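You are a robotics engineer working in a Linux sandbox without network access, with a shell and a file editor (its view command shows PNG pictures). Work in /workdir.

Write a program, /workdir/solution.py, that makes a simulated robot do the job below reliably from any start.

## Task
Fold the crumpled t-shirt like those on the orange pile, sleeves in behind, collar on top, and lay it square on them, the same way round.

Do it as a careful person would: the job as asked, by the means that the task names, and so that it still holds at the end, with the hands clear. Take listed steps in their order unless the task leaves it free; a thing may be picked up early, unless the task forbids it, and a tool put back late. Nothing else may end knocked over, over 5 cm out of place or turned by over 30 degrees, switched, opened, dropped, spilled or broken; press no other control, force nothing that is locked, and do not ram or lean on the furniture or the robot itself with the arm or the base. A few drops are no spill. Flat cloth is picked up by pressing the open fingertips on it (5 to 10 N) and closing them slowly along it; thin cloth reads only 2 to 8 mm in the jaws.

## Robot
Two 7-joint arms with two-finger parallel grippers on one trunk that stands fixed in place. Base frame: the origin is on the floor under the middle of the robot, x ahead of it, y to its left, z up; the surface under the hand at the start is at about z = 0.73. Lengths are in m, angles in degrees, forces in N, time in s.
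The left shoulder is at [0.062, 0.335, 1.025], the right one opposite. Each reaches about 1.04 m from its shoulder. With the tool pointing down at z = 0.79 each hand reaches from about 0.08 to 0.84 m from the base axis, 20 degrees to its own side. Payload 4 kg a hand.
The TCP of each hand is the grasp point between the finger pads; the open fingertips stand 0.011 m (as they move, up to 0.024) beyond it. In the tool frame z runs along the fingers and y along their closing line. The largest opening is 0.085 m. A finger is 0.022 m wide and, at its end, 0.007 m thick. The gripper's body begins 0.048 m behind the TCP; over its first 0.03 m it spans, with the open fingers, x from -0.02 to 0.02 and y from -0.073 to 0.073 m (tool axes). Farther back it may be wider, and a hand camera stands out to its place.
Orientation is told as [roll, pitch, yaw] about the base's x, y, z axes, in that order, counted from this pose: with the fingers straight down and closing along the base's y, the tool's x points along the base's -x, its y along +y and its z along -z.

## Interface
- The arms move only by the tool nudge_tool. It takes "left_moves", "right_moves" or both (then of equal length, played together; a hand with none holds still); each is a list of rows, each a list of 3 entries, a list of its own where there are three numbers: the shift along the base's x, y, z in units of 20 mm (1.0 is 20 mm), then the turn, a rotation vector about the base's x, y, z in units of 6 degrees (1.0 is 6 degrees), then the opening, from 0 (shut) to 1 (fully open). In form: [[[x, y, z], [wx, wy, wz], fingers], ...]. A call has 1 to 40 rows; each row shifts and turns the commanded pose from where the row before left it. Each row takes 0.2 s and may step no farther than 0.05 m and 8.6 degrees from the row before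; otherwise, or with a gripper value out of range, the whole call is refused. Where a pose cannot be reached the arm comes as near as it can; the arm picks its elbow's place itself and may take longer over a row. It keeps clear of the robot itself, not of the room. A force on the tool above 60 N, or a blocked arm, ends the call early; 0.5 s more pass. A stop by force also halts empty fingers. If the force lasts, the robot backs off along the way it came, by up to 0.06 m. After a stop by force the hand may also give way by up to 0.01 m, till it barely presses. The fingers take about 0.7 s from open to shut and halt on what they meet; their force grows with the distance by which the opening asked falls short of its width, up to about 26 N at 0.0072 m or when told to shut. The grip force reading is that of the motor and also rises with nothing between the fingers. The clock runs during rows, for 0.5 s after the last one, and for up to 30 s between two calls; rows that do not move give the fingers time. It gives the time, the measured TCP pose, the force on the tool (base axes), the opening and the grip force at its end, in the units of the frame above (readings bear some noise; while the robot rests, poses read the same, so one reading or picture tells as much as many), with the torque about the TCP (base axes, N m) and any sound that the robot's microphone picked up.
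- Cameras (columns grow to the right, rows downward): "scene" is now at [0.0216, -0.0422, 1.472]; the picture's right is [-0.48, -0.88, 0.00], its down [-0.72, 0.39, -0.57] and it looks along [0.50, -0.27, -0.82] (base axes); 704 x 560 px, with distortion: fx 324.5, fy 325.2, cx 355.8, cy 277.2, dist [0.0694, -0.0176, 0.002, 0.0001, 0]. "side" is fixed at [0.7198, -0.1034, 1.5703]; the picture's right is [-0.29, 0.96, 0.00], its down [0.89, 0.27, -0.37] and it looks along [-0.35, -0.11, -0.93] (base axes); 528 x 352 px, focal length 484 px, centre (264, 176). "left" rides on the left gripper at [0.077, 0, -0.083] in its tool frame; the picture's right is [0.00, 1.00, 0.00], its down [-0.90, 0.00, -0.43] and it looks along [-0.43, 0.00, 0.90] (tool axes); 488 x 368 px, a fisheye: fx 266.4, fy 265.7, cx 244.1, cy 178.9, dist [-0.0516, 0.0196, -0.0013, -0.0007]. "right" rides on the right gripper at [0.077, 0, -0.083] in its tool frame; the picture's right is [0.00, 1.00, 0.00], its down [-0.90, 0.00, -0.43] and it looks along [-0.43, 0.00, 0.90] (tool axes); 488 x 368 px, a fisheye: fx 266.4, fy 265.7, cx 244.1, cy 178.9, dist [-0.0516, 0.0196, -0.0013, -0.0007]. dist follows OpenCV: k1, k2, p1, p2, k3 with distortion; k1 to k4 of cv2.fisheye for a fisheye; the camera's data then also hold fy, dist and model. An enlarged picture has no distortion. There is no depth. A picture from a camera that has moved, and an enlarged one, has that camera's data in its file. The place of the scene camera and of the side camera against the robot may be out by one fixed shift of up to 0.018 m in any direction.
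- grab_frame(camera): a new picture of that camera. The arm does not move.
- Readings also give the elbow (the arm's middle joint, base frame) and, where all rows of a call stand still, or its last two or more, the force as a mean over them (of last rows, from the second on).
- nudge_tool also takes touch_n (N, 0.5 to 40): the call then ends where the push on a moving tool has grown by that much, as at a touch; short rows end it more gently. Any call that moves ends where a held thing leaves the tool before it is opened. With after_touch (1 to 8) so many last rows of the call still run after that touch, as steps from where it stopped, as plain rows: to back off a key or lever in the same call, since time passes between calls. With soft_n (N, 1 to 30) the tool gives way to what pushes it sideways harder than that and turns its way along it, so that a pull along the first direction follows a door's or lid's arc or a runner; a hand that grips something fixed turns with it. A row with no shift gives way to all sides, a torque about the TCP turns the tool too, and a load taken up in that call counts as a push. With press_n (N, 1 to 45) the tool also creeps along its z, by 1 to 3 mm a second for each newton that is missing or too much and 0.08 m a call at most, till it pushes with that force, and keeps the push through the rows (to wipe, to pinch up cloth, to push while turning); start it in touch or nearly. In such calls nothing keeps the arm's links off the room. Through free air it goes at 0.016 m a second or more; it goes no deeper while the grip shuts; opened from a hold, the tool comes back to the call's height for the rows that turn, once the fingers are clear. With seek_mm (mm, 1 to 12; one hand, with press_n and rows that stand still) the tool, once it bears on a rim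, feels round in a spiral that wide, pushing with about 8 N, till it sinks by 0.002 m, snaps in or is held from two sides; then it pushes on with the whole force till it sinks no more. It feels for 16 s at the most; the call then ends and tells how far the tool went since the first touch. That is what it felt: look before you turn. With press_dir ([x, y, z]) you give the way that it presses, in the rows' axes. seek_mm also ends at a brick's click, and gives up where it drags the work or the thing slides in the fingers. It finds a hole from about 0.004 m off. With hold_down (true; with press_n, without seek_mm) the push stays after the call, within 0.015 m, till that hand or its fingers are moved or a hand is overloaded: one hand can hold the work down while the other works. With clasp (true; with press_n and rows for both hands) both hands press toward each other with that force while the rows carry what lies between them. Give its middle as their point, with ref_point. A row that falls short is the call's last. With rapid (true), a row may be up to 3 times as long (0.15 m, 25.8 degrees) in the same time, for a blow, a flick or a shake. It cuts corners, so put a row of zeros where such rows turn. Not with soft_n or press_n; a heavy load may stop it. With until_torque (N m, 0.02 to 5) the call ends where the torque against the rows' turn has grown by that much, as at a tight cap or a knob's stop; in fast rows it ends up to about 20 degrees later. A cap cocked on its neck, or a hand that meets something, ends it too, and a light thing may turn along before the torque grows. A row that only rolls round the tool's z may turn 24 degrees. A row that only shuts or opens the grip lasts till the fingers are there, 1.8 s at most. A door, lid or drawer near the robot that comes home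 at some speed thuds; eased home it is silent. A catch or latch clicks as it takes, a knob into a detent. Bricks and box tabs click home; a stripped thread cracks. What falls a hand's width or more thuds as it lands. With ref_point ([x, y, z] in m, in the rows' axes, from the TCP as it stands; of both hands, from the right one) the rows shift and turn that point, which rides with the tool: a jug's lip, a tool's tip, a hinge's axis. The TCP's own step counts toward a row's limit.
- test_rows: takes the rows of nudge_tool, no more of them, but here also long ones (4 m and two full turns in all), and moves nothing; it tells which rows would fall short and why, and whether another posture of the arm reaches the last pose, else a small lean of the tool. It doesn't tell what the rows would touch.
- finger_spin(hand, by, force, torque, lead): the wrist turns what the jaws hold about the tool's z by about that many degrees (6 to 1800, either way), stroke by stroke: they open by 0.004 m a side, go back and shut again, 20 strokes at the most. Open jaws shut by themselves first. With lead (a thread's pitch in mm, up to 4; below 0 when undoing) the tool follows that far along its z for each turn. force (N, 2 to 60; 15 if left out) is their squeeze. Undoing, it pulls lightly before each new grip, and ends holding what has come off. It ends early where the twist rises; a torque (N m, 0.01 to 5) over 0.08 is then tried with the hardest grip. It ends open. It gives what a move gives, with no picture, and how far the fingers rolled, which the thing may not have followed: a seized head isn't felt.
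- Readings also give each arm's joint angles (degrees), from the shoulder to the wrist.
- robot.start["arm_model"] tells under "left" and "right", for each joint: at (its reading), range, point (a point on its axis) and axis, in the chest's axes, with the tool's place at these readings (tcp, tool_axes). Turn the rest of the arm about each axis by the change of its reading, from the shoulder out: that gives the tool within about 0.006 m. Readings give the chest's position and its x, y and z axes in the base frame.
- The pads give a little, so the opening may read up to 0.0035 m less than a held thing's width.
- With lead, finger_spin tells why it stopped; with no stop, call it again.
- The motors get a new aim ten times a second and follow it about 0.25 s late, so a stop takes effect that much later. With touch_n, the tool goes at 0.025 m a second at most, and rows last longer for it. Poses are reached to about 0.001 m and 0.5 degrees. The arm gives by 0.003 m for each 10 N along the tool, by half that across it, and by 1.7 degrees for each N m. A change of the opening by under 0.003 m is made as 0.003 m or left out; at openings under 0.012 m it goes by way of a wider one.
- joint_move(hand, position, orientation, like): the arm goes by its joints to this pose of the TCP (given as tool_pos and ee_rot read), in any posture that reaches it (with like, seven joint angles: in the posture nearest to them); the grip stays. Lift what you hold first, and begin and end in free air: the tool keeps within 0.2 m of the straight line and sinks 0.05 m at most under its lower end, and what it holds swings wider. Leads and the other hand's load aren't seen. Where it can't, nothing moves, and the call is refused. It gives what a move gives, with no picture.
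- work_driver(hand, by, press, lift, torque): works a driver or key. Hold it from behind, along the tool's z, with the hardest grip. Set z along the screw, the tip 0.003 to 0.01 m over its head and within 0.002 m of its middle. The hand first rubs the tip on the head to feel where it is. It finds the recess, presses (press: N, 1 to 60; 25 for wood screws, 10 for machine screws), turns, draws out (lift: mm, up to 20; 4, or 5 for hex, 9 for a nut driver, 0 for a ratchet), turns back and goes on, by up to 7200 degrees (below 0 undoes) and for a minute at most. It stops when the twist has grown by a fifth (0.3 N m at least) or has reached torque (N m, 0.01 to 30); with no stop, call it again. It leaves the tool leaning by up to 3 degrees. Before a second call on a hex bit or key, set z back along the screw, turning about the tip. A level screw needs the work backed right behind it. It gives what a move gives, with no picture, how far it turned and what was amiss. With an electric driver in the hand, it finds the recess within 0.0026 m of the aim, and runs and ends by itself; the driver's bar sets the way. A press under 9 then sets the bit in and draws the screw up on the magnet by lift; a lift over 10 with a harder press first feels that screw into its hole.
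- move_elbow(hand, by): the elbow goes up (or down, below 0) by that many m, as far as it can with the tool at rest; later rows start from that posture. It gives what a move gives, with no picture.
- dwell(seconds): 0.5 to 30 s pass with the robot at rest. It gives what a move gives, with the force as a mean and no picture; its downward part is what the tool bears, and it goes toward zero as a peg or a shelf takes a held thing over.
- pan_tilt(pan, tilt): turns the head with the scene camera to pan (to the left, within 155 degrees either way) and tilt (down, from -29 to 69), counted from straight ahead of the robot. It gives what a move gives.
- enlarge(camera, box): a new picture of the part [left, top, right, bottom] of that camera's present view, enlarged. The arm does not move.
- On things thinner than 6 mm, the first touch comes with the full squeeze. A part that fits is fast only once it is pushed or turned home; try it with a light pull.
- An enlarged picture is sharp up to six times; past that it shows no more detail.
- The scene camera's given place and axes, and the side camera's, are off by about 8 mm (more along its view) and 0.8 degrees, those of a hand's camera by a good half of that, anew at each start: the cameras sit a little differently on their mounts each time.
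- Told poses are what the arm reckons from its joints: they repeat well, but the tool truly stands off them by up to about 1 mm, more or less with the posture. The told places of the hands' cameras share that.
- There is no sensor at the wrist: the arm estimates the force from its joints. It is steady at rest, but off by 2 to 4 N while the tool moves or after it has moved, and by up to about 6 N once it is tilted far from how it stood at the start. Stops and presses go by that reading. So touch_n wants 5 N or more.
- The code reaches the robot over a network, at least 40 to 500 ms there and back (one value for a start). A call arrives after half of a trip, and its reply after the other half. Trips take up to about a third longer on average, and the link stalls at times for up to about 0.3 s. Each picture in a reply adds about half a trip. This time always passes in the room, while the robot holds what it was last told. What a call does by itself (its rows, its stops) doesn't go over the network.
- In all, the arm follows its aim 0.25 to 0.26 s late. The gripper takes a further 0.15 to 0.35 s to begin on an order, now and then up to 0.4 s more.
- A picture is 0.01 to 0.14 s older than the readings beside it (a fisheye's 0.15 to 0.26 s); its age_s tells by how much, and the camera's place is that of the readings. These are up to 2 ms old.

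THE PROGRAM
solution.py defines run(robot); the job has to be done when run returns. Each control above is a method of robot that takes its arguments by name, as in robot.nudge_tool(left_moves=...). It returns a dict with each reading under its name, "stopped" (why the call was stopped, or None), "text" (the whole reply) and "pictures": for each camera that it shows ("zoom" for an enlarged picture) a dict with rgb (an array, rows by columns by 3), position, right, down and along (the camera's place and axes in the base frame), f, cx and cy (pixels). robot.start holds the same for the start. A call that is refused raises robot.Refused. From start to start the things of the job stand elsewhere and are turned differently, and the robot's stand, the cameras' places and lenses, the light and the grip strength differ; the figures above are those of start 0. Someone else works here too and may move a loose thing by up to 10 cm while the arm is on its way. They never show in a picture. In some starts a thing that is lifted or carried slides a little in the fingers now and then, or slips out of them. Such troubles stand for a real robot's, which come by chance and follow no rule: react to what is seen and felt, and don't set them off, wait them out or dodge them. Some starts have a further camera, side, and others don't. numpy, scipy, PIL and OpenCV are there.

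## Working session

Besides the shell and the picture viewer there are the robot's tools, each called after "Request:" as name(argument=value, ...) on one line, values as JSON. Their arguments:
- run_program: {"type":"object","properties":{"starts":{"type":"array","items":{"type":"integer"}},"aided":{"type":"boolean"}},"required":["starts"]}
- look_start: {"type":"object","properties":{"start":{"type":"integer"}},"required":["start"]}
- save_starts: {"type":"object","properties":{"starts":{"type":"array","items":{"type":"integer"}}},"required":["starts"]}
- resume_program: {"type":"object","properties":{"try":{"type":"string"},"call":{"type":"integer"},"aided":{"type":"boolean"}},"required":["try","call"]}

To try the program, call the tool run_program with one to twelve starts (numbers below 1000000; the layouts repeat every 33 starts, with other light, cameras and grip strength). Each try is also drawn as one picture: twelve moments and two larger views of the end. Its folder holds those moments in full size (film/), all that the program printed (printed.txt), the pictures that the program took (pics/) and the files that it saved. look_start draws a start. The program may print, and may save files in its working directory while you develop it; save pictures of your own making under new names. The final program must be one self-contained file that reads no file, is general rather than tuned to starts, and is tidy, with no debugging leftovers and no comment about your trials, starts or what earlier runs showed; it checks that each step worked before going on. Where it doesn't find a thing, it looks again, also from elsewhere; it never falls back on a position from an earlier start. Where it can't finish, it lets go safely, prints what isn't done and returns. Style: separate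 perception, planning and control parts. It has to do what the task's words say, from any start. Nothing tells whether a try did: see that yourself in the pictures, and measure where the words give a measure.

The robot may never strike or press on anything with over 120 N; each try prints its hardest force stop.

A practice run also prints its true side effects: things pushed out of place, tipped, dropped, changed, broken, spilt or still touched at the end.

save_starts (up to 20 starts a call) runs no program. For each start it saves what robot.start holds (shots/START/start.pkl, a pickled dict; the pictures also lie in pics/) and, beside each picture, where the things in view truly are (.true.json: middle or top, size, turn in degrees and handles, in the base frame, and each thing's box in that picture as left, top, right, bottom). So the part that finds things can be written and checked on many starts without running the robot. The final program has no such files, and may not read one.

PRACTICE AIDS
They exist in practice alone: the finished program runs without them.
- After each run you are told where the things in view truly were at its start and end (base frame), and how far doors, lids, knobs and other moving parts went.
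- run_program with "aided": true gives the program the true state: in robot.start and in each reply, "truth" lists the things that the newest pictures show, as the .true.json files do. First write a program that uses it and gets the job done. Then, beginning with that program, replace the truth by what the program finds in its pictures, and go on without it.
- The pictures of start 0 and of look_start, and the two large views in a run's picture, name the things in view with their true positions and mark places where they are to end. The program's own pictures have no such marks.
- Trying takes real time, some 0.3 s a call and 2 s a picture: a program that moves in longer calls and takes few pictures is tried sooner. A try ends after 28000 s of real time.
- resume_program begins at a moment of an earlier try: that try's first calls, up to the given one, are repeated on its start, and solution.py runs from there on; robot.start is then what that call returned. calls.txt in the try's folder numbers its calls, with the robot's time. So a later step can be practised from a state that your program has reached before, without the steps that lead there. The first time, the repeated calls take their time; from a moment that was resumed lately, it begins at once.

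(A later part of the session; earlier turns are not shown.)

View /workdir/dev/v/a.png

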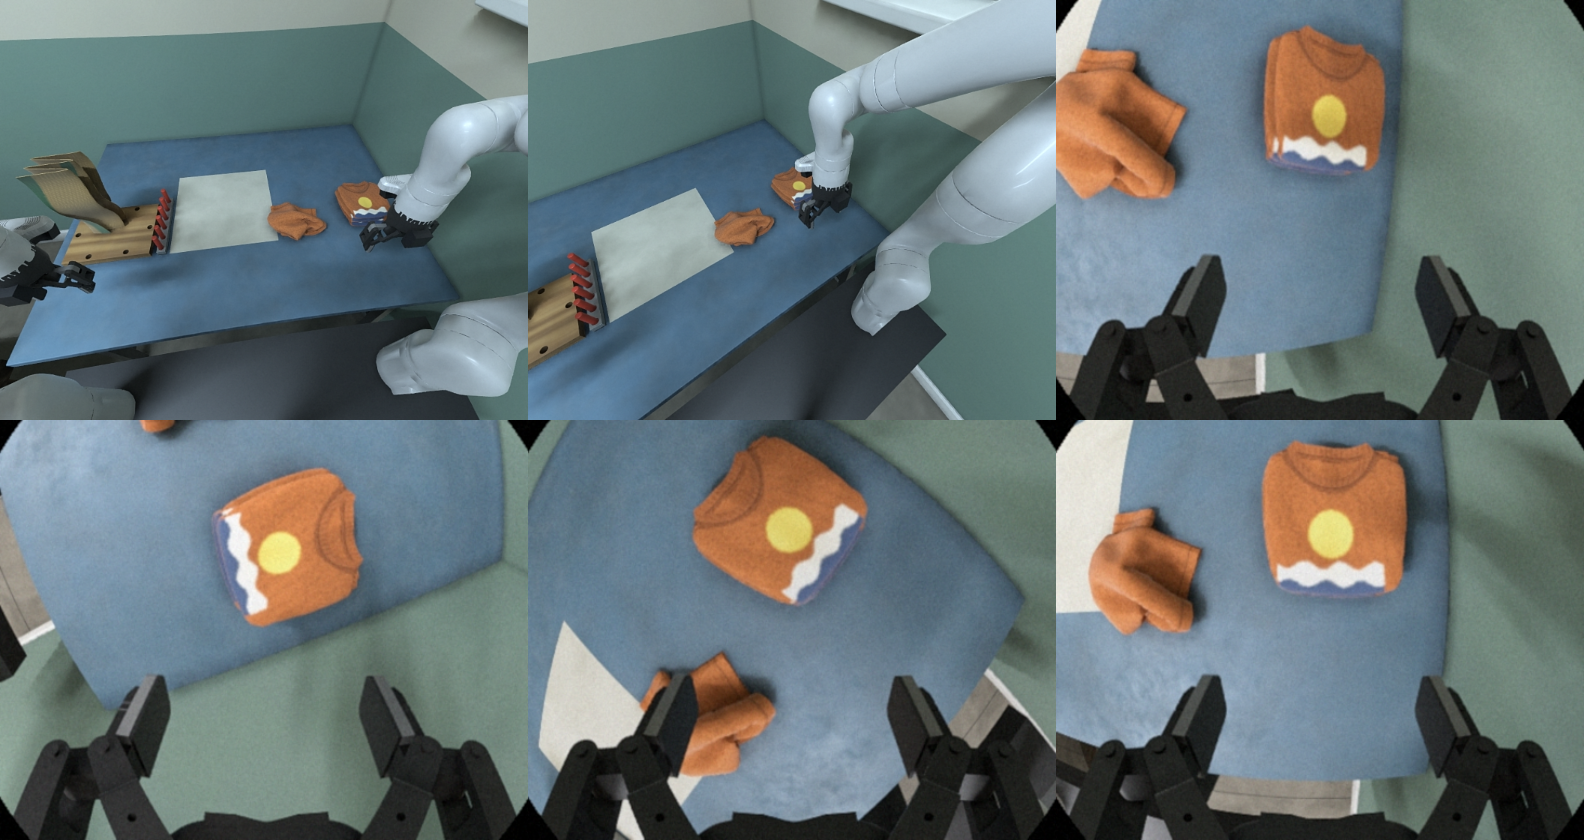

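```bash
cd /workdir; wc -l dev/src/*.py dev/*.py; cat dev/src/a_head.py dev/src/b_view.py
```

```text
    69 dev/src/a_head.py
   127 dev/src/b_view.py
   172 dev/src/c_find.py
   113 dev/src/c_fit.py
   215 dev/src/d_plan.py
   238 dev/src/e_control.py
   336 dev/src/f_job.py
    20 dev/cam.py
    19 dev/crease.py
    65 dev/dbg.py
    17 dev/dec.py
    19 dev/dec2.py
    30 dev/e1.py
    36 dev/e2.py
    17 dev/e3.py
    14 dev/e4.py
    22 dev/e5.py
    37 dev/e6.py
    10 dev/e7.py
     7 dev/g_run.py
    18 dev/ik.py
    12 dev/last.py
   118 dev/lib0.py
    11 dev/null.py
    12 dev/null2.py
    12 dev/off.py
    17 dev/one.py
    15 dev/rows.py
    11 dev/seq.py
    16 dev/sheet.py
    15 dev/show.py
     4 dev/sub.py
    37 dev/x1.py
  1881 total
from dataclasses import dataclass, replace
from enum import IntEnum
from functools import cache, cached_property

import cv2
import numpy as np
from scipy import ndimage
from scipy.interpolate import CubicHermiteSpline
from scipy.optimize import least_squares, lsq_linear
from scipy.spatial.transform import Rotation

SIDE = {"left": 1, "right": -1}
HANDS = tuple(SIDE)
SHOULDER = {"left": np.array([0.062, 0.335, 1.025]), "right": np.array([0.062, -0.335, 1.025])}
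TABLE_Z = 0.73          # nominal; the fingertips feel the true height at every pinch
TIP = 0.024             # the shut fingertips stand this far beyond the TCP
UPPER_ARM, FOREARM = 0.421, 0.314
WRIST = 0.31            # from the TCP back to the wrist's centre
WRIST_REACH = 0.705     # from the shoulder to the wrist, with the elbow still bent
JAW = 0.085             # largest opening
CAMERA_IN_TOOL = np.array([0.077, 0.0, -0.083])

# Half the outline of the flat shirt: u from the hem to the collar, v from its middle line to the side.
PATTERN = np.array([(0.0, 0.0), (0.0, 0.127), (0.197, 0.130), (0.187, 0.168), (0.252, 0.204), (0.292, 0.148),
                    (0.310, 0.104), (0.339, 0.043), (0.329, 0.02), (0.328, 0.0)])
HEM_CORNER, ARMPIT, CUFF_LOW, CUFF_HIGH, _, SHOULDER_SEAM, COLLAR_TIP = PATTERN[1:8]
CUFF_MIDDLE = 0.4 * CUFF_LOW + 0.6 * CUFF_HIGH
CUFF_WIDTH = float(np.linalg.norm(CUFF_HIGH - CUFF_LOW))


def unit(degrees):
    return np.array([np.cos(np.radians(degrees)), np.sin(np.radians(degrees))])


def heading(vector):
    return float(np.degrees(np.arctan2(vector[1], vector[0])))


def wrap(degrees, period=360.0):
    return (degrees + period / 2) % period - period / 2


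def length(vector):
    return float(np.linalg.norm(vector))


def cross(a, b):
    return a[..., 0] * b[..., 1] - a[..., 1] * b[..., 0]


def at_height(xy, z):
    return np.array([xy[0], xy[1], z])


@dataclass(frozen=True)
class Frame:
    """Plane coordinates: u runs along `angle`, v to the left of it."""
    origin: np.ndarray
    angle: float

    @property
    def axes(self):
        return np.array([unit(self.angle), unit(self.angle + 90)])

    def world(self, uv):
        return self.origin + np.asarray(uv, float) @ self.axes

    def local(self, xy):
        return (np.asarray(xy, float) - self.origin) @ self.axes.T


# ---------------------------------------------------------------- perception: pictures

class View:
    """A picture with its camera. `mount` is a shift and a turn that correct its pose, in its own axes."""

    def __init__(self, picture, mount=(0.0,) * 6):
        self.picture = picture
        self.rgb = np.ascontiguousarray(picture["rgb"], np.uint8)
        told = np.array([picture["right"], picture["down"], picture["along"]], float)
        self.axes = Rotation.from_rotvec(mount[3:]).as_matrix() @ told
        self.position = np.asarray(picture["position"], float) + np.asarray(mount[:3]) @ told

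    def project(self, points):
        """Pixels at which points of the base frame are seen."""
        x, y, z = np.moveaxis((np.asarray(points, float) - self.position) @ self.axes.T, -1, 0)
        lens = self.picture
        if lens.get("model") == "fisheye":
            radius = np.maximum(np.hypot(x, y), 1e-9)
            theta = np.arctan2(radius, z)
            scale = theta * np.polyval([*lens["dist"][::-1], 1.0], theta ** 2) / radius
            a, b = x * scale, y * scale
        else:
            a, b = (np.clip(c / np.maximum(z, 1e-3), -1.8, 1.8) for c in (x, y))
            if lens.get("dist") is not None:
                k1, k2, p1, p2, k3 = lens["dist"]
                r2 = a * a + b * b
                scale = np.polyval([k3, k2, k1, 1.0], r2)
                a, b = (a * scale + 2 * p1 * a * b + p2 * (r2 + 2 * a * a),
                        b * scale + 2 * p2 * a * b + p1 * (r2 + 2 * b * b))
        return np.stack([a * lens["f"] + lens["cx"], b * lens.get("fy", lens["f"]) + lens["cy"]], -1)

    def box_round(self, points):
        """The part of the picture that holds these points, for `enlarge`."""
        pixels = self.project(points)
        size = np.array(self.rgb.shape[1::-1])
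        low, high = np.clip(pixels.min(0), 0, size - 16), np.clip(pixels.max(0), 16, size)
        return [int(low[0]), int(low[1]), int(high[0]), int(high[1])]

    def shifted(self, xy, z_from, z_to):
        """Where a point that seems to lie at xy on one level lies if it is on another."""
        scale = (self.position[2] - z_to) / (self.position[2] - z_from)
        return self.position[:2] + (np.asarray(xy) - self.position[:2]) * scale


class Plan:
    """A view redrawn to scale on a plane: by default the level one at height z, x upward and y to the left."""

    def __init__(self, view, centre, reach, z=TABLE_Z, cell=0.001, plane=None):
        self.view, self.z, self.cell = view, z, cell
        self.plane = np.array([[0, 0, z], [1, 0, 0], [0, 1, 0]] if plane is None else plane, float)
        self.corner = np.asarray(centre[:2], float) + reach
        count = int(round(2 * reach / cell))
        self.grid = self.world(np.stack(np.mgrid[:count, :count], -1))
        pixels = view.project(self.in_space(self.grid)).astype(np.float32) - 0.5
        self.rgb = cv2.remap(view.rgb, pixels[..., 0], pixels[..., 1], cv2.INTER_LINEAR)
        self.seen = self.rgb.any(-1)
        logs = np.log(cv2.GaussianBlur(self.rgb.astype(np.float32), (0, 0), 0.8) + 4)
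        self.red = logs[..., 0] - logs[..., 1]
        self.yellow = logs[..., 1] - logs[..., 2]
        self.light = logs[..., 0]

    def in_space(self, xy):
        return self.plane[0] + np.asarray(xy) @ self.plane[1:]

    def world(self, cells):
        return self.corner - np.asarray(cells) * self.cell

    def cells(self, xy):
        return (self.corner - np.asarray(xy)) / self.cell

    def sample(self, layer, xy):
        rows_columns = np.moveaxis(self.cells(xy), -1, 0)
        return ndimage.map_coordinates(np.asarray(layer, np.float32), rows_columns, order=1, mode="nearest")

    def disc(self, radius):
        size = 2 * int(round(radius / self.cell)) + 1
        return cv2.getStructuringElement(cv2.MORPH_ELLIPSE, (size, size))

    def opened(self, mask, radius):
        return cv2.morphologyEx(mask.astype(np.uint8), cv2.MORPH_OPEN, self.disc(radius)) > 0

    def closed(self, mask, radius):
        return cv2.morphologyEx(mask.astype(np.uint8), cv2.MORPH_CLOSE, self.disc(radius)) > 0

    def patches(self, mask, least_area):
        labels, count = ndimage.label(mask)
        areas = np.bincount(labels.ravel(), minlength=count + 1) * self.cell ** 2
        return [Patch(self, labels == k) for k in range(1, count + 1) if areas[k] >= least_area]


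class Patch:
    """A connected region of a plan."""

    def __init__(self, plan, mask):
        self.plan, self.mask = plan, mask
        self.points = plan.world(np.argwhere(mask))
        self.centre = self.points.mean(0)
        self.area = len(self.points) * plan.cell ** 2

    @property
    def ray(self):
        """The line of sight to its centre, as two points."""
        return np.array([self.plan.view.position, self.plan.in_space(self.centre)])

    def farthest(self, xy):
        return self.points[np.linalg.norm(self.points - xy, axis=1).argmax()]

    @cached_property
    def depth(self):
        """For each cell, how far inside the border it is; below zero outside."""
        inside, outside = ndimage.distance_transform_edt(self.mask), ndimage.distance_transform_edt(~self.mask)
        return (np.where(self.mask, inside - 0.5, 0.5 - outside) * self.plan.cell).astype(np.float32)

    def outline(self, spacing=0.001):
        """The border, counterclockwise and evenly spaced."""
        contours, _ = cv2.findContours(self.mask.astype(np.uint8), cv2.RETR_EXTERNAL, cv2.CHAIN_APPROX_NONE)
        ring = self.plan.world(max(contours, key=len)[:, 0, ::-1])
        ring = ndimage.gaussian_filter1d(ring, 1.5, axis=0, mode="wrap")
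        ahead = np.roll(ring, -1, 0)
        if np.sum(ring[:, 0] * ahead[:, 1] - ring[:, 1] * ahead[:, 0]) < 0:
            ring = ring[::-1]
        ring = np.vstack([ring, ring[:1]])
        run = np.r_[0, np.cumsum(np.linalg.norm(np.diff(ring, axis=0), axis=1))]
        stations = np.arange(0, run[-1], spacing)
        return np.stack([np.interp(stations, run, ring[:, k]) for k in (0, 1)], -1)
```

```bash
cd /workdir; cat dev/src/d_plan.py
```

```text
# ---------------------------------------------------------------- planning

@dataclass(frozen=True)
class Pose:
    """A hand's goal. `lean` points where the fingers point, and its length is their angle to the plumb line."""
    position: np.ndarray
    yaw: float
    lean: np.ndarray
    opening: float

    @property
    def rotation(self):
        swing = Rotation.from_rotvec([self.lean[1], -self.lean[0], 0.0], degrees=True)
        return swing * Rotation.from_euler("z", self.yaw, degrees=True)

    @property
    def fingers(self):
        return self.rotation.apply([0.0, 0.0, -1.0])

    @property
    def tip(self):
        return self.position + TIP * self.fingers

    def toward(self, other, share):
        return Pose(self.position + (other.position - self.position) * share,
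                    self.yaw + (other.yaw - self.yaw) * share,
                    self.lean + (other.lean - self.lean) * share, other.opening)

    def moved(self, shift):
        return replace(self, position=self.position + shift)


def easy_yaw(hand, xy):
    """The yaw that puts the last joint in the middle of its range."""
    return 180 + heading(np.asarray(xy[:2]) - SHOULDER[hand][:2])


def within_reach(hand, pose):
    """Whether the arm gets there with its elbow up and bent, and the wrist short of its stop."""
    line = pose.position - WRIST * pose.fingers - SHOULDER[hand]
    span = length(line)
    if span > WRIST_REACH:
        return False
    dip = np.arccos(np.clip((FOREARM ** 2 + span ** 2 - UPPER_ARM ** 2) / (2 * FOREARM * span), -1, 1))
    rise = np.arcsin(line[2] / span) - dip
    forearm = np.r_[np.cos(rise) * unit(heading(line)), np.sin(rise)]
    return forearm @ pose.fingers > np.cos(np.radians(106))


def tip_pose(hand, tip, yaw, opening, lean=(0.0, 0.0), give=None):
    """The pose with the fingertips at `tip`, leaning further along `give` where the wrist is out of reach."""
    tip = np.asarray(tip, float)
    outward = tip[:2] - SHOULDER[hand][:2]
    give = outward / length(outward) if give is None else give * np.sign(give @ outward)
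    for extra in range(0, 41, 2):
        pose = Pose(tip, yaw, np.asarray(lean, float) + extra * give, opening)
        pose = pose.moved(-TIP * pose.fingers)
        if within_reach(hand, pose):
            break
    return pose


def shifted(hand, pose, shift):
    """A pose with its fingertips shifted, leaning as far as it must to get there."""
    return tip_pose(hand, pose.tip + shift, pose.yaw, pose.opening, pose.lean)


def camera_pose(place, target, yaw):
    """The pose from which a hand's camera at `place` sees `target` in the part of its picture free of fingers."""
    ray = np.asarray(target, float) - place
    slant = np.degrees(np.arctan2(length(ray[:2]), -ray[2])) * unit(heading(ray))
    pose = Pose(np.zeros(3), yaw, slant - 11 * unit(yaw), 1.0)
    return pose.moved(place - pose.rotation.apply(CAMERA_IN_TOOL * [-1, 1, -1]))


@dataclass(frozen=True)
class Spot:
    """Where and how a hand pinches cloth: the jaws close across `yaw`, so the hand can only give way along it."""
    xy: np.ndarray
    yaw: float
    lean: tuple = (0.0, 0.0)
    opening: float = 0.42
    z: float = TABLE_Z

    def pose(self, hand, above):
        return tip_pose(hand, at_height(self.xy, self.z + above), self.yaw, self.opening, self.lean, unit(self.yaw))


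def nearest_yaw(hand, xy, yaw):
    """Of the two yaws with the same closing line, the one that twists the wrist less."""
    middle = easy_yaw(hand, xy)
    return middle + wrap(yaw - middle, 180)


def end_spot(garment, near):
    """A hold on the end of a garment that sticks out toward a place."""
    tip, inward = tip_near(garment, near)
    return Spot(tip + 0.018 * inward, nearest_yaw("right", tip, heading(inward) + 90))


def hanging_spot(layout, last_end):
    """Where to lift a shirt that isn't spread: best by the hem's corner on its wearer's right, else by any end."""
    garment, frame = layout.garment, layout.frame
    side = -1 if sun_on(garment) is None else 1
    corners = [corner for merit, corner in hem_corners(garment) if merit > 2]
    halves = [half for half in (side, -side) if layout.half_shown(half) > 0.85]
    if layout.shows_hem(1) and layout.shows_hem(-1):
        point, hem, seam = frame.world(HEM_CORNER * [1, side]), -side * frame.axes[1], frame.axes[0]
    elif corners and last_end is None:
        point, (hem, seam) = corners[0].point, corners[0].edges
    elif halves:
        return end_spot(garment, frame.world(HEM_CORNER * [1, halves[0]]))
    else:
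        return end_spot(garment, garment.farthest(garment.centre) if last_end is None else last_end)
    return Spot(point + 0.02 * seam + 0.013 * hem, nearest_yaw("right", point, heading(hem)))


def shoulder_hold(layout, side):
    """The outermost good hold on a shoulder that lies open, as (place, its u and v on the pattern); or None."""
    layout = layout.swung(side)
    for width in (0.14, 0.12, 0.1):
        edge = [(np.interp(v, PATTERN[7:3:-1, 1], PATTERN[7:3:-1, 0]), v) for v in (0.045, width, width + 0.015)]
        if layout.follows(edge, side, 0.016) > 0.9:
            uv = np.array([edge[1][0], side * width])
            return layout.inside_edge(uv, np.array([-1.0, 0]), 0.012), uv - [0.03, 0]
    return None


def upper_holds(layout):
    """For each hand a hold on its shoulder; where only one half shows, the other hand takes the cuff. Or None."""
    holds = {hand: shoulder_hold(layout, side) for hand, side in SIDE.items()}
    if not any(holds[hand] and layout.half_shown(side) > 0.62 for hand, side in SIDE.items()):
        return None
    for hand, side in SIDE.items():
        if holds[hand] is None:
            far = layout.frame.world(HEM_CORNER * [1, -side])
            tip, inward = tip_near(layout.garment, layout.garment.farthest(far))
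            if layout.shows_hem(-side) or length(tip - far) < 0.36 or side * layout.frame.local(tip)[1] < 0.05:
                return None
            holds[hand] = tip + 0.014 * inward, np.array([0.225, side * 0.175])
    return holds


def choose_site(pile, front, left_limit):
    """Where the hem's middle is to lie: on free table beside the pile, as near to the robot's middle as may be."""
    right_limit = max(pile.corner(along, across)[1] for along in (-1, 1) for across in (-1, 1))
    return Frame(np.array([max(0.35, front + 0.03), min(max(0.0, right_limit + 0.28), left_limit - 0.29)]), 0.0)


def turned(point, axis, degrees):
    """A point turned about the plumb line through `axis`."""
    return axis + Rotation.from_euler("z", degrees, degrees=True).apply(point - axis)


def pair(middle, z, angle, span, yaws, leans):
    """Both hands holding cloth, `span` apart on a line across `angle`, their fingers leaning toward each other."""
    across = unit(angle + 90)
    return {hand: tip_pose(hand, at_height(middle + side * span / 2 * across, z), yaws[hand] + angle, 0.0,
                           -side * leans[hand] * across) for hand, side in SIDE.items()}


def laying(start, end, depth, z_end):
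    """(place, height) stations that lay down cloth which hangs `depth` deep, drawing it from `start` to `end`."""
    return [(start + (end - start) * share, z_end + (TABLE_Z + depth - z_end) * height)
            for share, height in ((0.0, 1.1), (0.1, 0.93), (0.38, 0.62), (0.68, 0.27), (0.9, 0.06), (1.0, 0.0))]


def folding(spots, ends, z_end):
    """The arcs that carry pinched cloth over to `ends`, a little slack so that what lies flat stays put."""
    steps = []
    for turn in np.linspace(0, np.pi, 8)[1:]:
        steps.append({})
        for hand, spot in spots.items():
            chord = ends[hand] - spot.xy
            z = TABLE_Z + 0.004 + (z_end - TABLE_Z - 0.004) * turn / np.pi + 0.35 * length(chord) * np.sin(turn)
            steps[-1][hand] = tip_pose(hand, at_height(spot.xy + chord * (1 - np.cos(turn)) / 2, z),
                                       spot.yaw, 0.0, spot.lean)
    return steps


def towing(start, start_heading, end, end_heading, tail=0.15):
    """(place, heading) stations for a hand that tows cloth by a corner, so that it swings round to `end_heading`.
    The cloth follows like a trailer whose axle is `tail` behind the hand; that axle is given a smooth curve."""
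    first, last = start - tail * unit(start_heading), end - tail * unit(end_heading)
    pull = length(last - first) / np.cos(np.radians(end_heading - start_heading) / 4) ** 2
    curve = CubicHermiteSpline([0, 1], [first, last], [pull * unit(start_heading), pull * unit(end_heading)])
    shares = np.linspace(0, 1, 30)
    headings = np.unwrap([heading(way) for way in curve(shares, 1)], period=360)
    return [(axle + tail * unit(way), way) for axle, way in zip(curve(shares), headings)]


def corner_errors(frame, pile):
    """The corners of a packet of the pile's size, and how far each is from its place, in the pile's axes."""
    corners = pile.size / 2 * [[1, 1], [1, -1], [-1, 1], [-1, -1]]
    return corners, pile.frame.local(frame.world(corners)) - corners


def squaring(frame, size, pile):
    """The hold near a packet's border, and the pull, that bring it most nearly square on the pile.
    Pulled outward the packet follows; pulled sideways it turns about an axle beyond its middle."""
    corners, errors = corner_errors(frame, pile)
    rated = []
    for share in ((-1, -1), (-1, 1), (0, -1), (0, 1), (0.6, -1), (0.6, 1)):
        hold = (size / 2 - 0.016) * share
        outward, sideways = Frame(hold, heading(hold)).axes
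        axle = -hold * np.sum(size ** 2) / 12 / length(hold) ** 2
        turning = (corners - axle) @ [[0, 1], [-1, 0]] / length(hold - axle)
        fit = lsq_linear(np.c_[np.tile(outward, 4), turning.ravel()], -errors.ravel(), ([0, -0.06], [0.1, 0.06]))
        rated.append((fit.cost, hold, fit.x @ [outward, sideways]))
    _, hold, pull = min(rated, key=lambda entry: entry[0])
    place = frame.world(hold)
    yaw = nearest_yaw("right", place, frame.angle + heading(hold) + 90)
    return Spot(place, yaw, opening=0.4, z=pile.top + 0.004), pull @ pile.frame.axes
```

```bash
cd /workdir; cat dev/src/e_control.py
```

```text
# ---------------------------------------------------------------- control

READY = {"left": tip_pose("left", [0.36, 0.29, 0.97], 180, 1.0),
         "right": tip_pose("right", [0.44, -0.2, 0.97], 190, 1.0)}
PARKED = {"left": tip_pose("left", [0.27, 0.38, 0.93], 180, 1.0),
          "right": tip_pose("right", [0.28, -0.33, 0.93], 180, 1.0)}
SWIVEL = {"left": 0, "right": 35}       # of the upper arm, inward: there is little room to the right of the pile
CLEAR_Z = TABLE_Z + 0.14                # fingertips this high pass over the pile and all else on the table


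class Setback(Exception):
    """A step did not turn out as it should."""


class Arms:
    """Moves the two hands and keeps their latest readings."""

    def __init__(self, robot):
        self.robot = robot
        self.reading = robot.start
        self.opening = {hand: self.gap(hand) / JAW if self.gap(hand) > 0.012 else 0.0 for hand in HANDS}

    def gap(self, hand):
        return min(float(self.reading[f"{hand}_finger_gap"]), JAW)

    def force(self, hand):
        return np.array(self.reading[f"{hand}_wrist_force"], float)

    def pose(self, hand):
        position = np.array(self.reading[f"{hand}_tool_pos"], float)
        rotation = Rotation.from_euler("xyz", self.reading[f"{hand}_ee_rot"], degrees=True)
        fingers = rotation.apply([0.0, 0.0, -1.0])
        lean = np.degrees(np.arccos(np.clip(-fingers[2], -1, 1))) * unit(heading(fingers))
        swing = Pose(position, 0.0, lean, 0.0).rotation
        yaw, middle = (swing.inv() * rotation).as_euler("zyx", degrees=True)[0], easy_yaw(hand, position)
        return Pose(position, middle + wrap(yaw - middle), lean, self.opening[hand])

    def play(self, tracks, **options):
        """Runs through the poses, a row each. False if the robot stopped on the way."""
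        rows = {}
        for hand, track in tracks.items():
            rows[hand] = [[((b.position - a.position) / 0.02).tolist(),
                           ((b.rotation * a.rotation.inv()).as_rotvec(degrees=True) / 6).tolist(),
                           float(b.opening)] for a, b in zip([self.pose(hand)] + track, track)]
        for first in range(0, max(map(len, rows.values())), 40):
            moves = {f"{hand}_moves": rows[hand][first:first + 40] for hand in rows}
            try:
                self.reading = self.robot.nudge_tool(**moves, **options)
            except self.robot.Refused as refusal:
                raise Setback(f"a move was refused ({refusal})") from None
            for hand in rows:
                self.opening[hand] = moves[f"{hand}_moves"][-1][2]
            if self.reading["stopped"]:
                return False
        return True

    def follow(self, steps, stride=0.045):
        """Moves hands together through steps that give a pose for each. True if they got to the last one."""
        tracks = {hand: [self.pose(hand)] for hand in steps[0]}
        for step, row in zip(steps, np.broadcast_to(stride, len(steps))):
            legs = {hand: (tracks[hand][-1], step[hand]) for hand in tracks}
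            count = max(max(length(b.position - a.position) / row,
                            np.hypot(b.yaw - a.yaw, length(b.lean - a.lean)) / 7.8) for a, b in legs.values())
            count = max(1, int(np.ceil(count)))
            for hand, (a, b) in legs.items():
                tracks[hand] += [a.toward(b, (i + 1) / count) for i in range(count)]
        finished = self.play({hand: track[1:] for hand, track in tracks.items()})
        return finished and all(length(self.pose(hand).position - pose.position) < 0.015
                                for hand, pose in steps[-1].items())

    def holding(self, hand):
        return self.opening[hand] == 0 and self.gap(hand) > 0.0012

    def swing_to(self, hand, pose):
        """Goes to a pose in free air by the joints, ending with the elbow up and in, and the wrist untwisted."""
        azimuth, sign, swivel = easy_yaw(hand, pose.position) - 180, -SIDE[hand], SWIVEL[hand]
        joints = [sign * azimuth + 0.7 * swivel, 25, swivel, 90, -0.4 * swivel, 65,
                  sign * (pose.yaw - azimuth - 180) + 0.4 * swivel]
        try:
            self.reading = self.robot.joint_move(hand=hand, position=pose.position.tolist(), like=joints,
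                                                 orientation=pose.rotation.as_euler("xyz", degrees=True).tolist())
        except self.robot.Refused:
            return False
        return not self.reading["stopped"]

    def tuck_elbow(self, goal):
        """The right elbow drifts outward as the hand moves. Swings it back in, sooner if the goal is by the pile."""
        by_pile = goal.position[0] > 0.4 and goal.position[1] < -0.25
        if self.reading["right_joint angles"][2] < (20 if by_pile else 0):
            self.rise(["right"])
            self.swing_to("right", self.pose("right"))

    def go(self, poses):
        """Takes empty hands through free air; where the straight way fails, by way of their ready posture."""
        if "right" in poses:
            self.tuck_elbow(poses["right"])
        if self.follow([poses]):
            return
        for hand, pose in poses.items():
            if length(self.pose(hand).position - pose.position) > 0.01:
                self.rise([hand])
                if not (self.swing_to(hand, READY[hand]) and self.follow([{hand: pose}])):
                    raise Setback(f"the {hand} hand cannot get to {pose.position.round(2)}")

    def rise(self, hands):
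        """Lifts low fingertips straight up, clear of what is on the table."""
        lifts = {hand: CLEAR_Z - self.pose(hand).tip[2] for hand in hands}
        poses = {hand: shifted(hand, self.pose(hand), [0, 0, lift]) for hand, lift in lifts.items() if lift > 0.01}
        if poses:
            self.follow([poses])

    def park(self, hands=HANDS):
        """Takes hands out of the way of the work and of the head's view."""
        self.rise(HANDS)
        self.go({hand: PARKED[hand] for hand in hands})

    def grip_rows(self, hand, openings):
        """Rows that only work the fingers. A tiny shift keeps each from waiting for them."""
        pose = self.pose(hand)
        return [replace(pose, opening=opening).moved([0.0001 * (k % 2), 0, 0])
                for k, opening in enumerate(openings, 1)]

    def touch(self, spots):
        """Brings the fingertips down onto the cloth."""
        self.go({hand: spot.pose(hand, 0.075) for hand, spot in spots.items()})
        self.follow([{hand: spot.pose(hand, above) for hand, spot in spots.items()} for above in (0.025, 0.005)],
                    stride=[0.04, 0.012])
        if any(length(self.pose(hand).tip[:2] - spot.xy) > 0.006 for hand, spot in spots.items()):
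            raise Setback("a hand did not get to the cloth")

    def slide(self, spots, ends):
        """Presses the fingertips on the cloth and draws it along the table."""
        self.touch(spots)
        poses = {hand: self.pose(hand) for hand in spots}
        shares = np.r_[0, 0, 0, np.linspace(0.05, 1, 10), 1]
        self.play({hand: [pose.moved(at_height((ends[hand] - spots[hand].xy) * share, 0)) for share in shares]
                   for hand, pose in poses.items()}, press_n=5)

    def pinch(self, spots):
        """Presses the open fingertips on the cloth and closes them along it."""
        self.touch(spots)
        shares = np.array([1, 1, 0.72, 0.45, 0, 0, 0, 0])
        self.play({hand: self.grip_rows(hand, spot.opening * shares) for hand, spot in spots.items()}, press_n=6)
        self.check_hold(spots)

    def check_hold(self, hands):
        for hand in hands:
            if not self.holding(hand):
                raise Setback(f"the {hand} hand holds no cloth")

    def grasp(self, hand, pose):
        """Closes the fingers on cloth that hangs free. True if they hold some."""
        self.follow([{hand: pose.moved(-0.06 * pose.fingers)}, {hand: pose}], stride=[0.04, 0.02])
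        self.play({hand: self.grip_rows(hand, [0.6, 0.3, 0, 0, 0, 0, 0])})
        return self.holding(hand)

    def carry(self, steps, stride=0.04):
        """Moves hands that hold cloth."""
        arrived = self.follow(steps, stride)
        self.check_hold(steps[0])
        if not arrived:
            raise Setback(f"a carry was cut short ({self.reading['stopped'] or 'out of reach'})")

    def release(self, hands, onward=(0.0, 0.0), opening=0.38):
        """Opens the fingers a little, and leaves along `onward` so that the pinched edge falls flat."""
        tracks = {hand: self.grip_rows(hand, [opening] * 4) for hand in hands}
        for hand, track in tracks.items():
            track += [shifted(hand, track[-1], at_height(share * np.asarray(onward), rise))
                      for share, rise in ((0.5, 0.012), (1, 0.035), (1, 0.07))]
        self.follow([dict(zip(tracks, poses)) for poses in zip(*tracks.values())])


class Eyes:
    """Takes pictures, bringing the head or a hand to where it has to."""

    def __init__(self, arms):
        self.arms, self.robot = arms, arms.robot
        self.mounts = {}

    def view(self, camera, close_on=None):
        """A camera's present view, enlarged round some points if they are given."""
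        mount = self.mounts.get(camera, np.zeros(6))
        view = View(self.robot.grab_frame(camera=camera)["pictures"][camera], mount)
        if close_on is None:
            return view
        return View(self.robot.enlarge(camera=camera, box=view.box_round(close_on))["pictures"]["zoom"], mount)

    def whole_table(self, pan):
        self.arms.reading = self.robot.pan_tilt(pan=pan, tilt=52)
        return Plan(self.view("scene"), (0.6, 0.0), 0.75, TABLE_Z + 0.015, 0.002)

    def from_above(self, centre, reach, z):
        """A sharp plan of a level square, as the right hand sees it from straight above."""
        place = at_height(centre - 0.035 * unit(easy_yaw("right", centre) - 180), z + 0.16 + 1.1 * reach)
        self.arms.go({"right": camera_pose(place, at_height(centre, z), 180.0)})
        corners = [at_height(centre + reach * np.array([a, b]), z) for a in (-1, 1) for b in (-1, 1)]
        return Plan(self.view("right", corners), centre, reach, z, reach / 260)

    def sun_from(self, guess, offset, yaw):
        """The sun of a print that is about at `guess`, as the right hand sees it from aside; or None."""
        self.arms.go({"right": camera_pose(guess + at_height(offset, 0.3), guess, yaw)})
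        suns = [sun for sun in map(sun_on, garments(Plan(self.view("right"), guess, 0.15, guess[2]))) if sun]
        return min(suns, key=lambda sun: length(sun.centre - guess[:2]), default=None)

    def calibrate(self, guess):
        """Views a print's sun from several sides, to learn how the right camera sits. Gives the sun's place."""
        stands = ((-0.05, 0.15), 190), ((-0.05, 0.09), 255), ((-0.04, 0.02), 125), ((-0.03, 0.0), 180)
        suns = [sun for sun in (self.sun_from(guess, *stand) for stand in stands) if sun]
        if len(suns) < 3:
            raise Setback("the pile's print is not in sight")
        sightings = [(sun.plan.view.picture, sun.plan.view.project(sun.ray[1])) for sun in suns]
        place, mount, misfit = locate_and_calibrate(sightings, guess)
        if misfit > 1.5:
            raise Setback("the views of the pile disagree")
        self.mounts["right"] = mount
        return place

    def printed_garment(self, near, z):
        """The garment or pile near a place that shows a print, from straight above."""
        for _ in range(2):
            found = [patch for patch in garments(self.from_above(near, 0.15, z)) if collar_heading(patch) is not None]
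            if not found:
                raise Setback("no print shows on the pile")
            garment = min(found, key=lambda patch: length(patch.centre - near))
            if length(garment.centre - near) < 0.035:
                break
            near = garment.centre
        return garment

    def height_of_print(self, garment):
        """The height of a garment's print, from a second view."""
        first = sun_on(garment)
        second = self.sun_from(first.ray[1], (-0.05, 0.15), 190)
        if second is None:
            raise Setback("no print shows on the pile")
        return crossing([first.ray, second.ray])[2]
```

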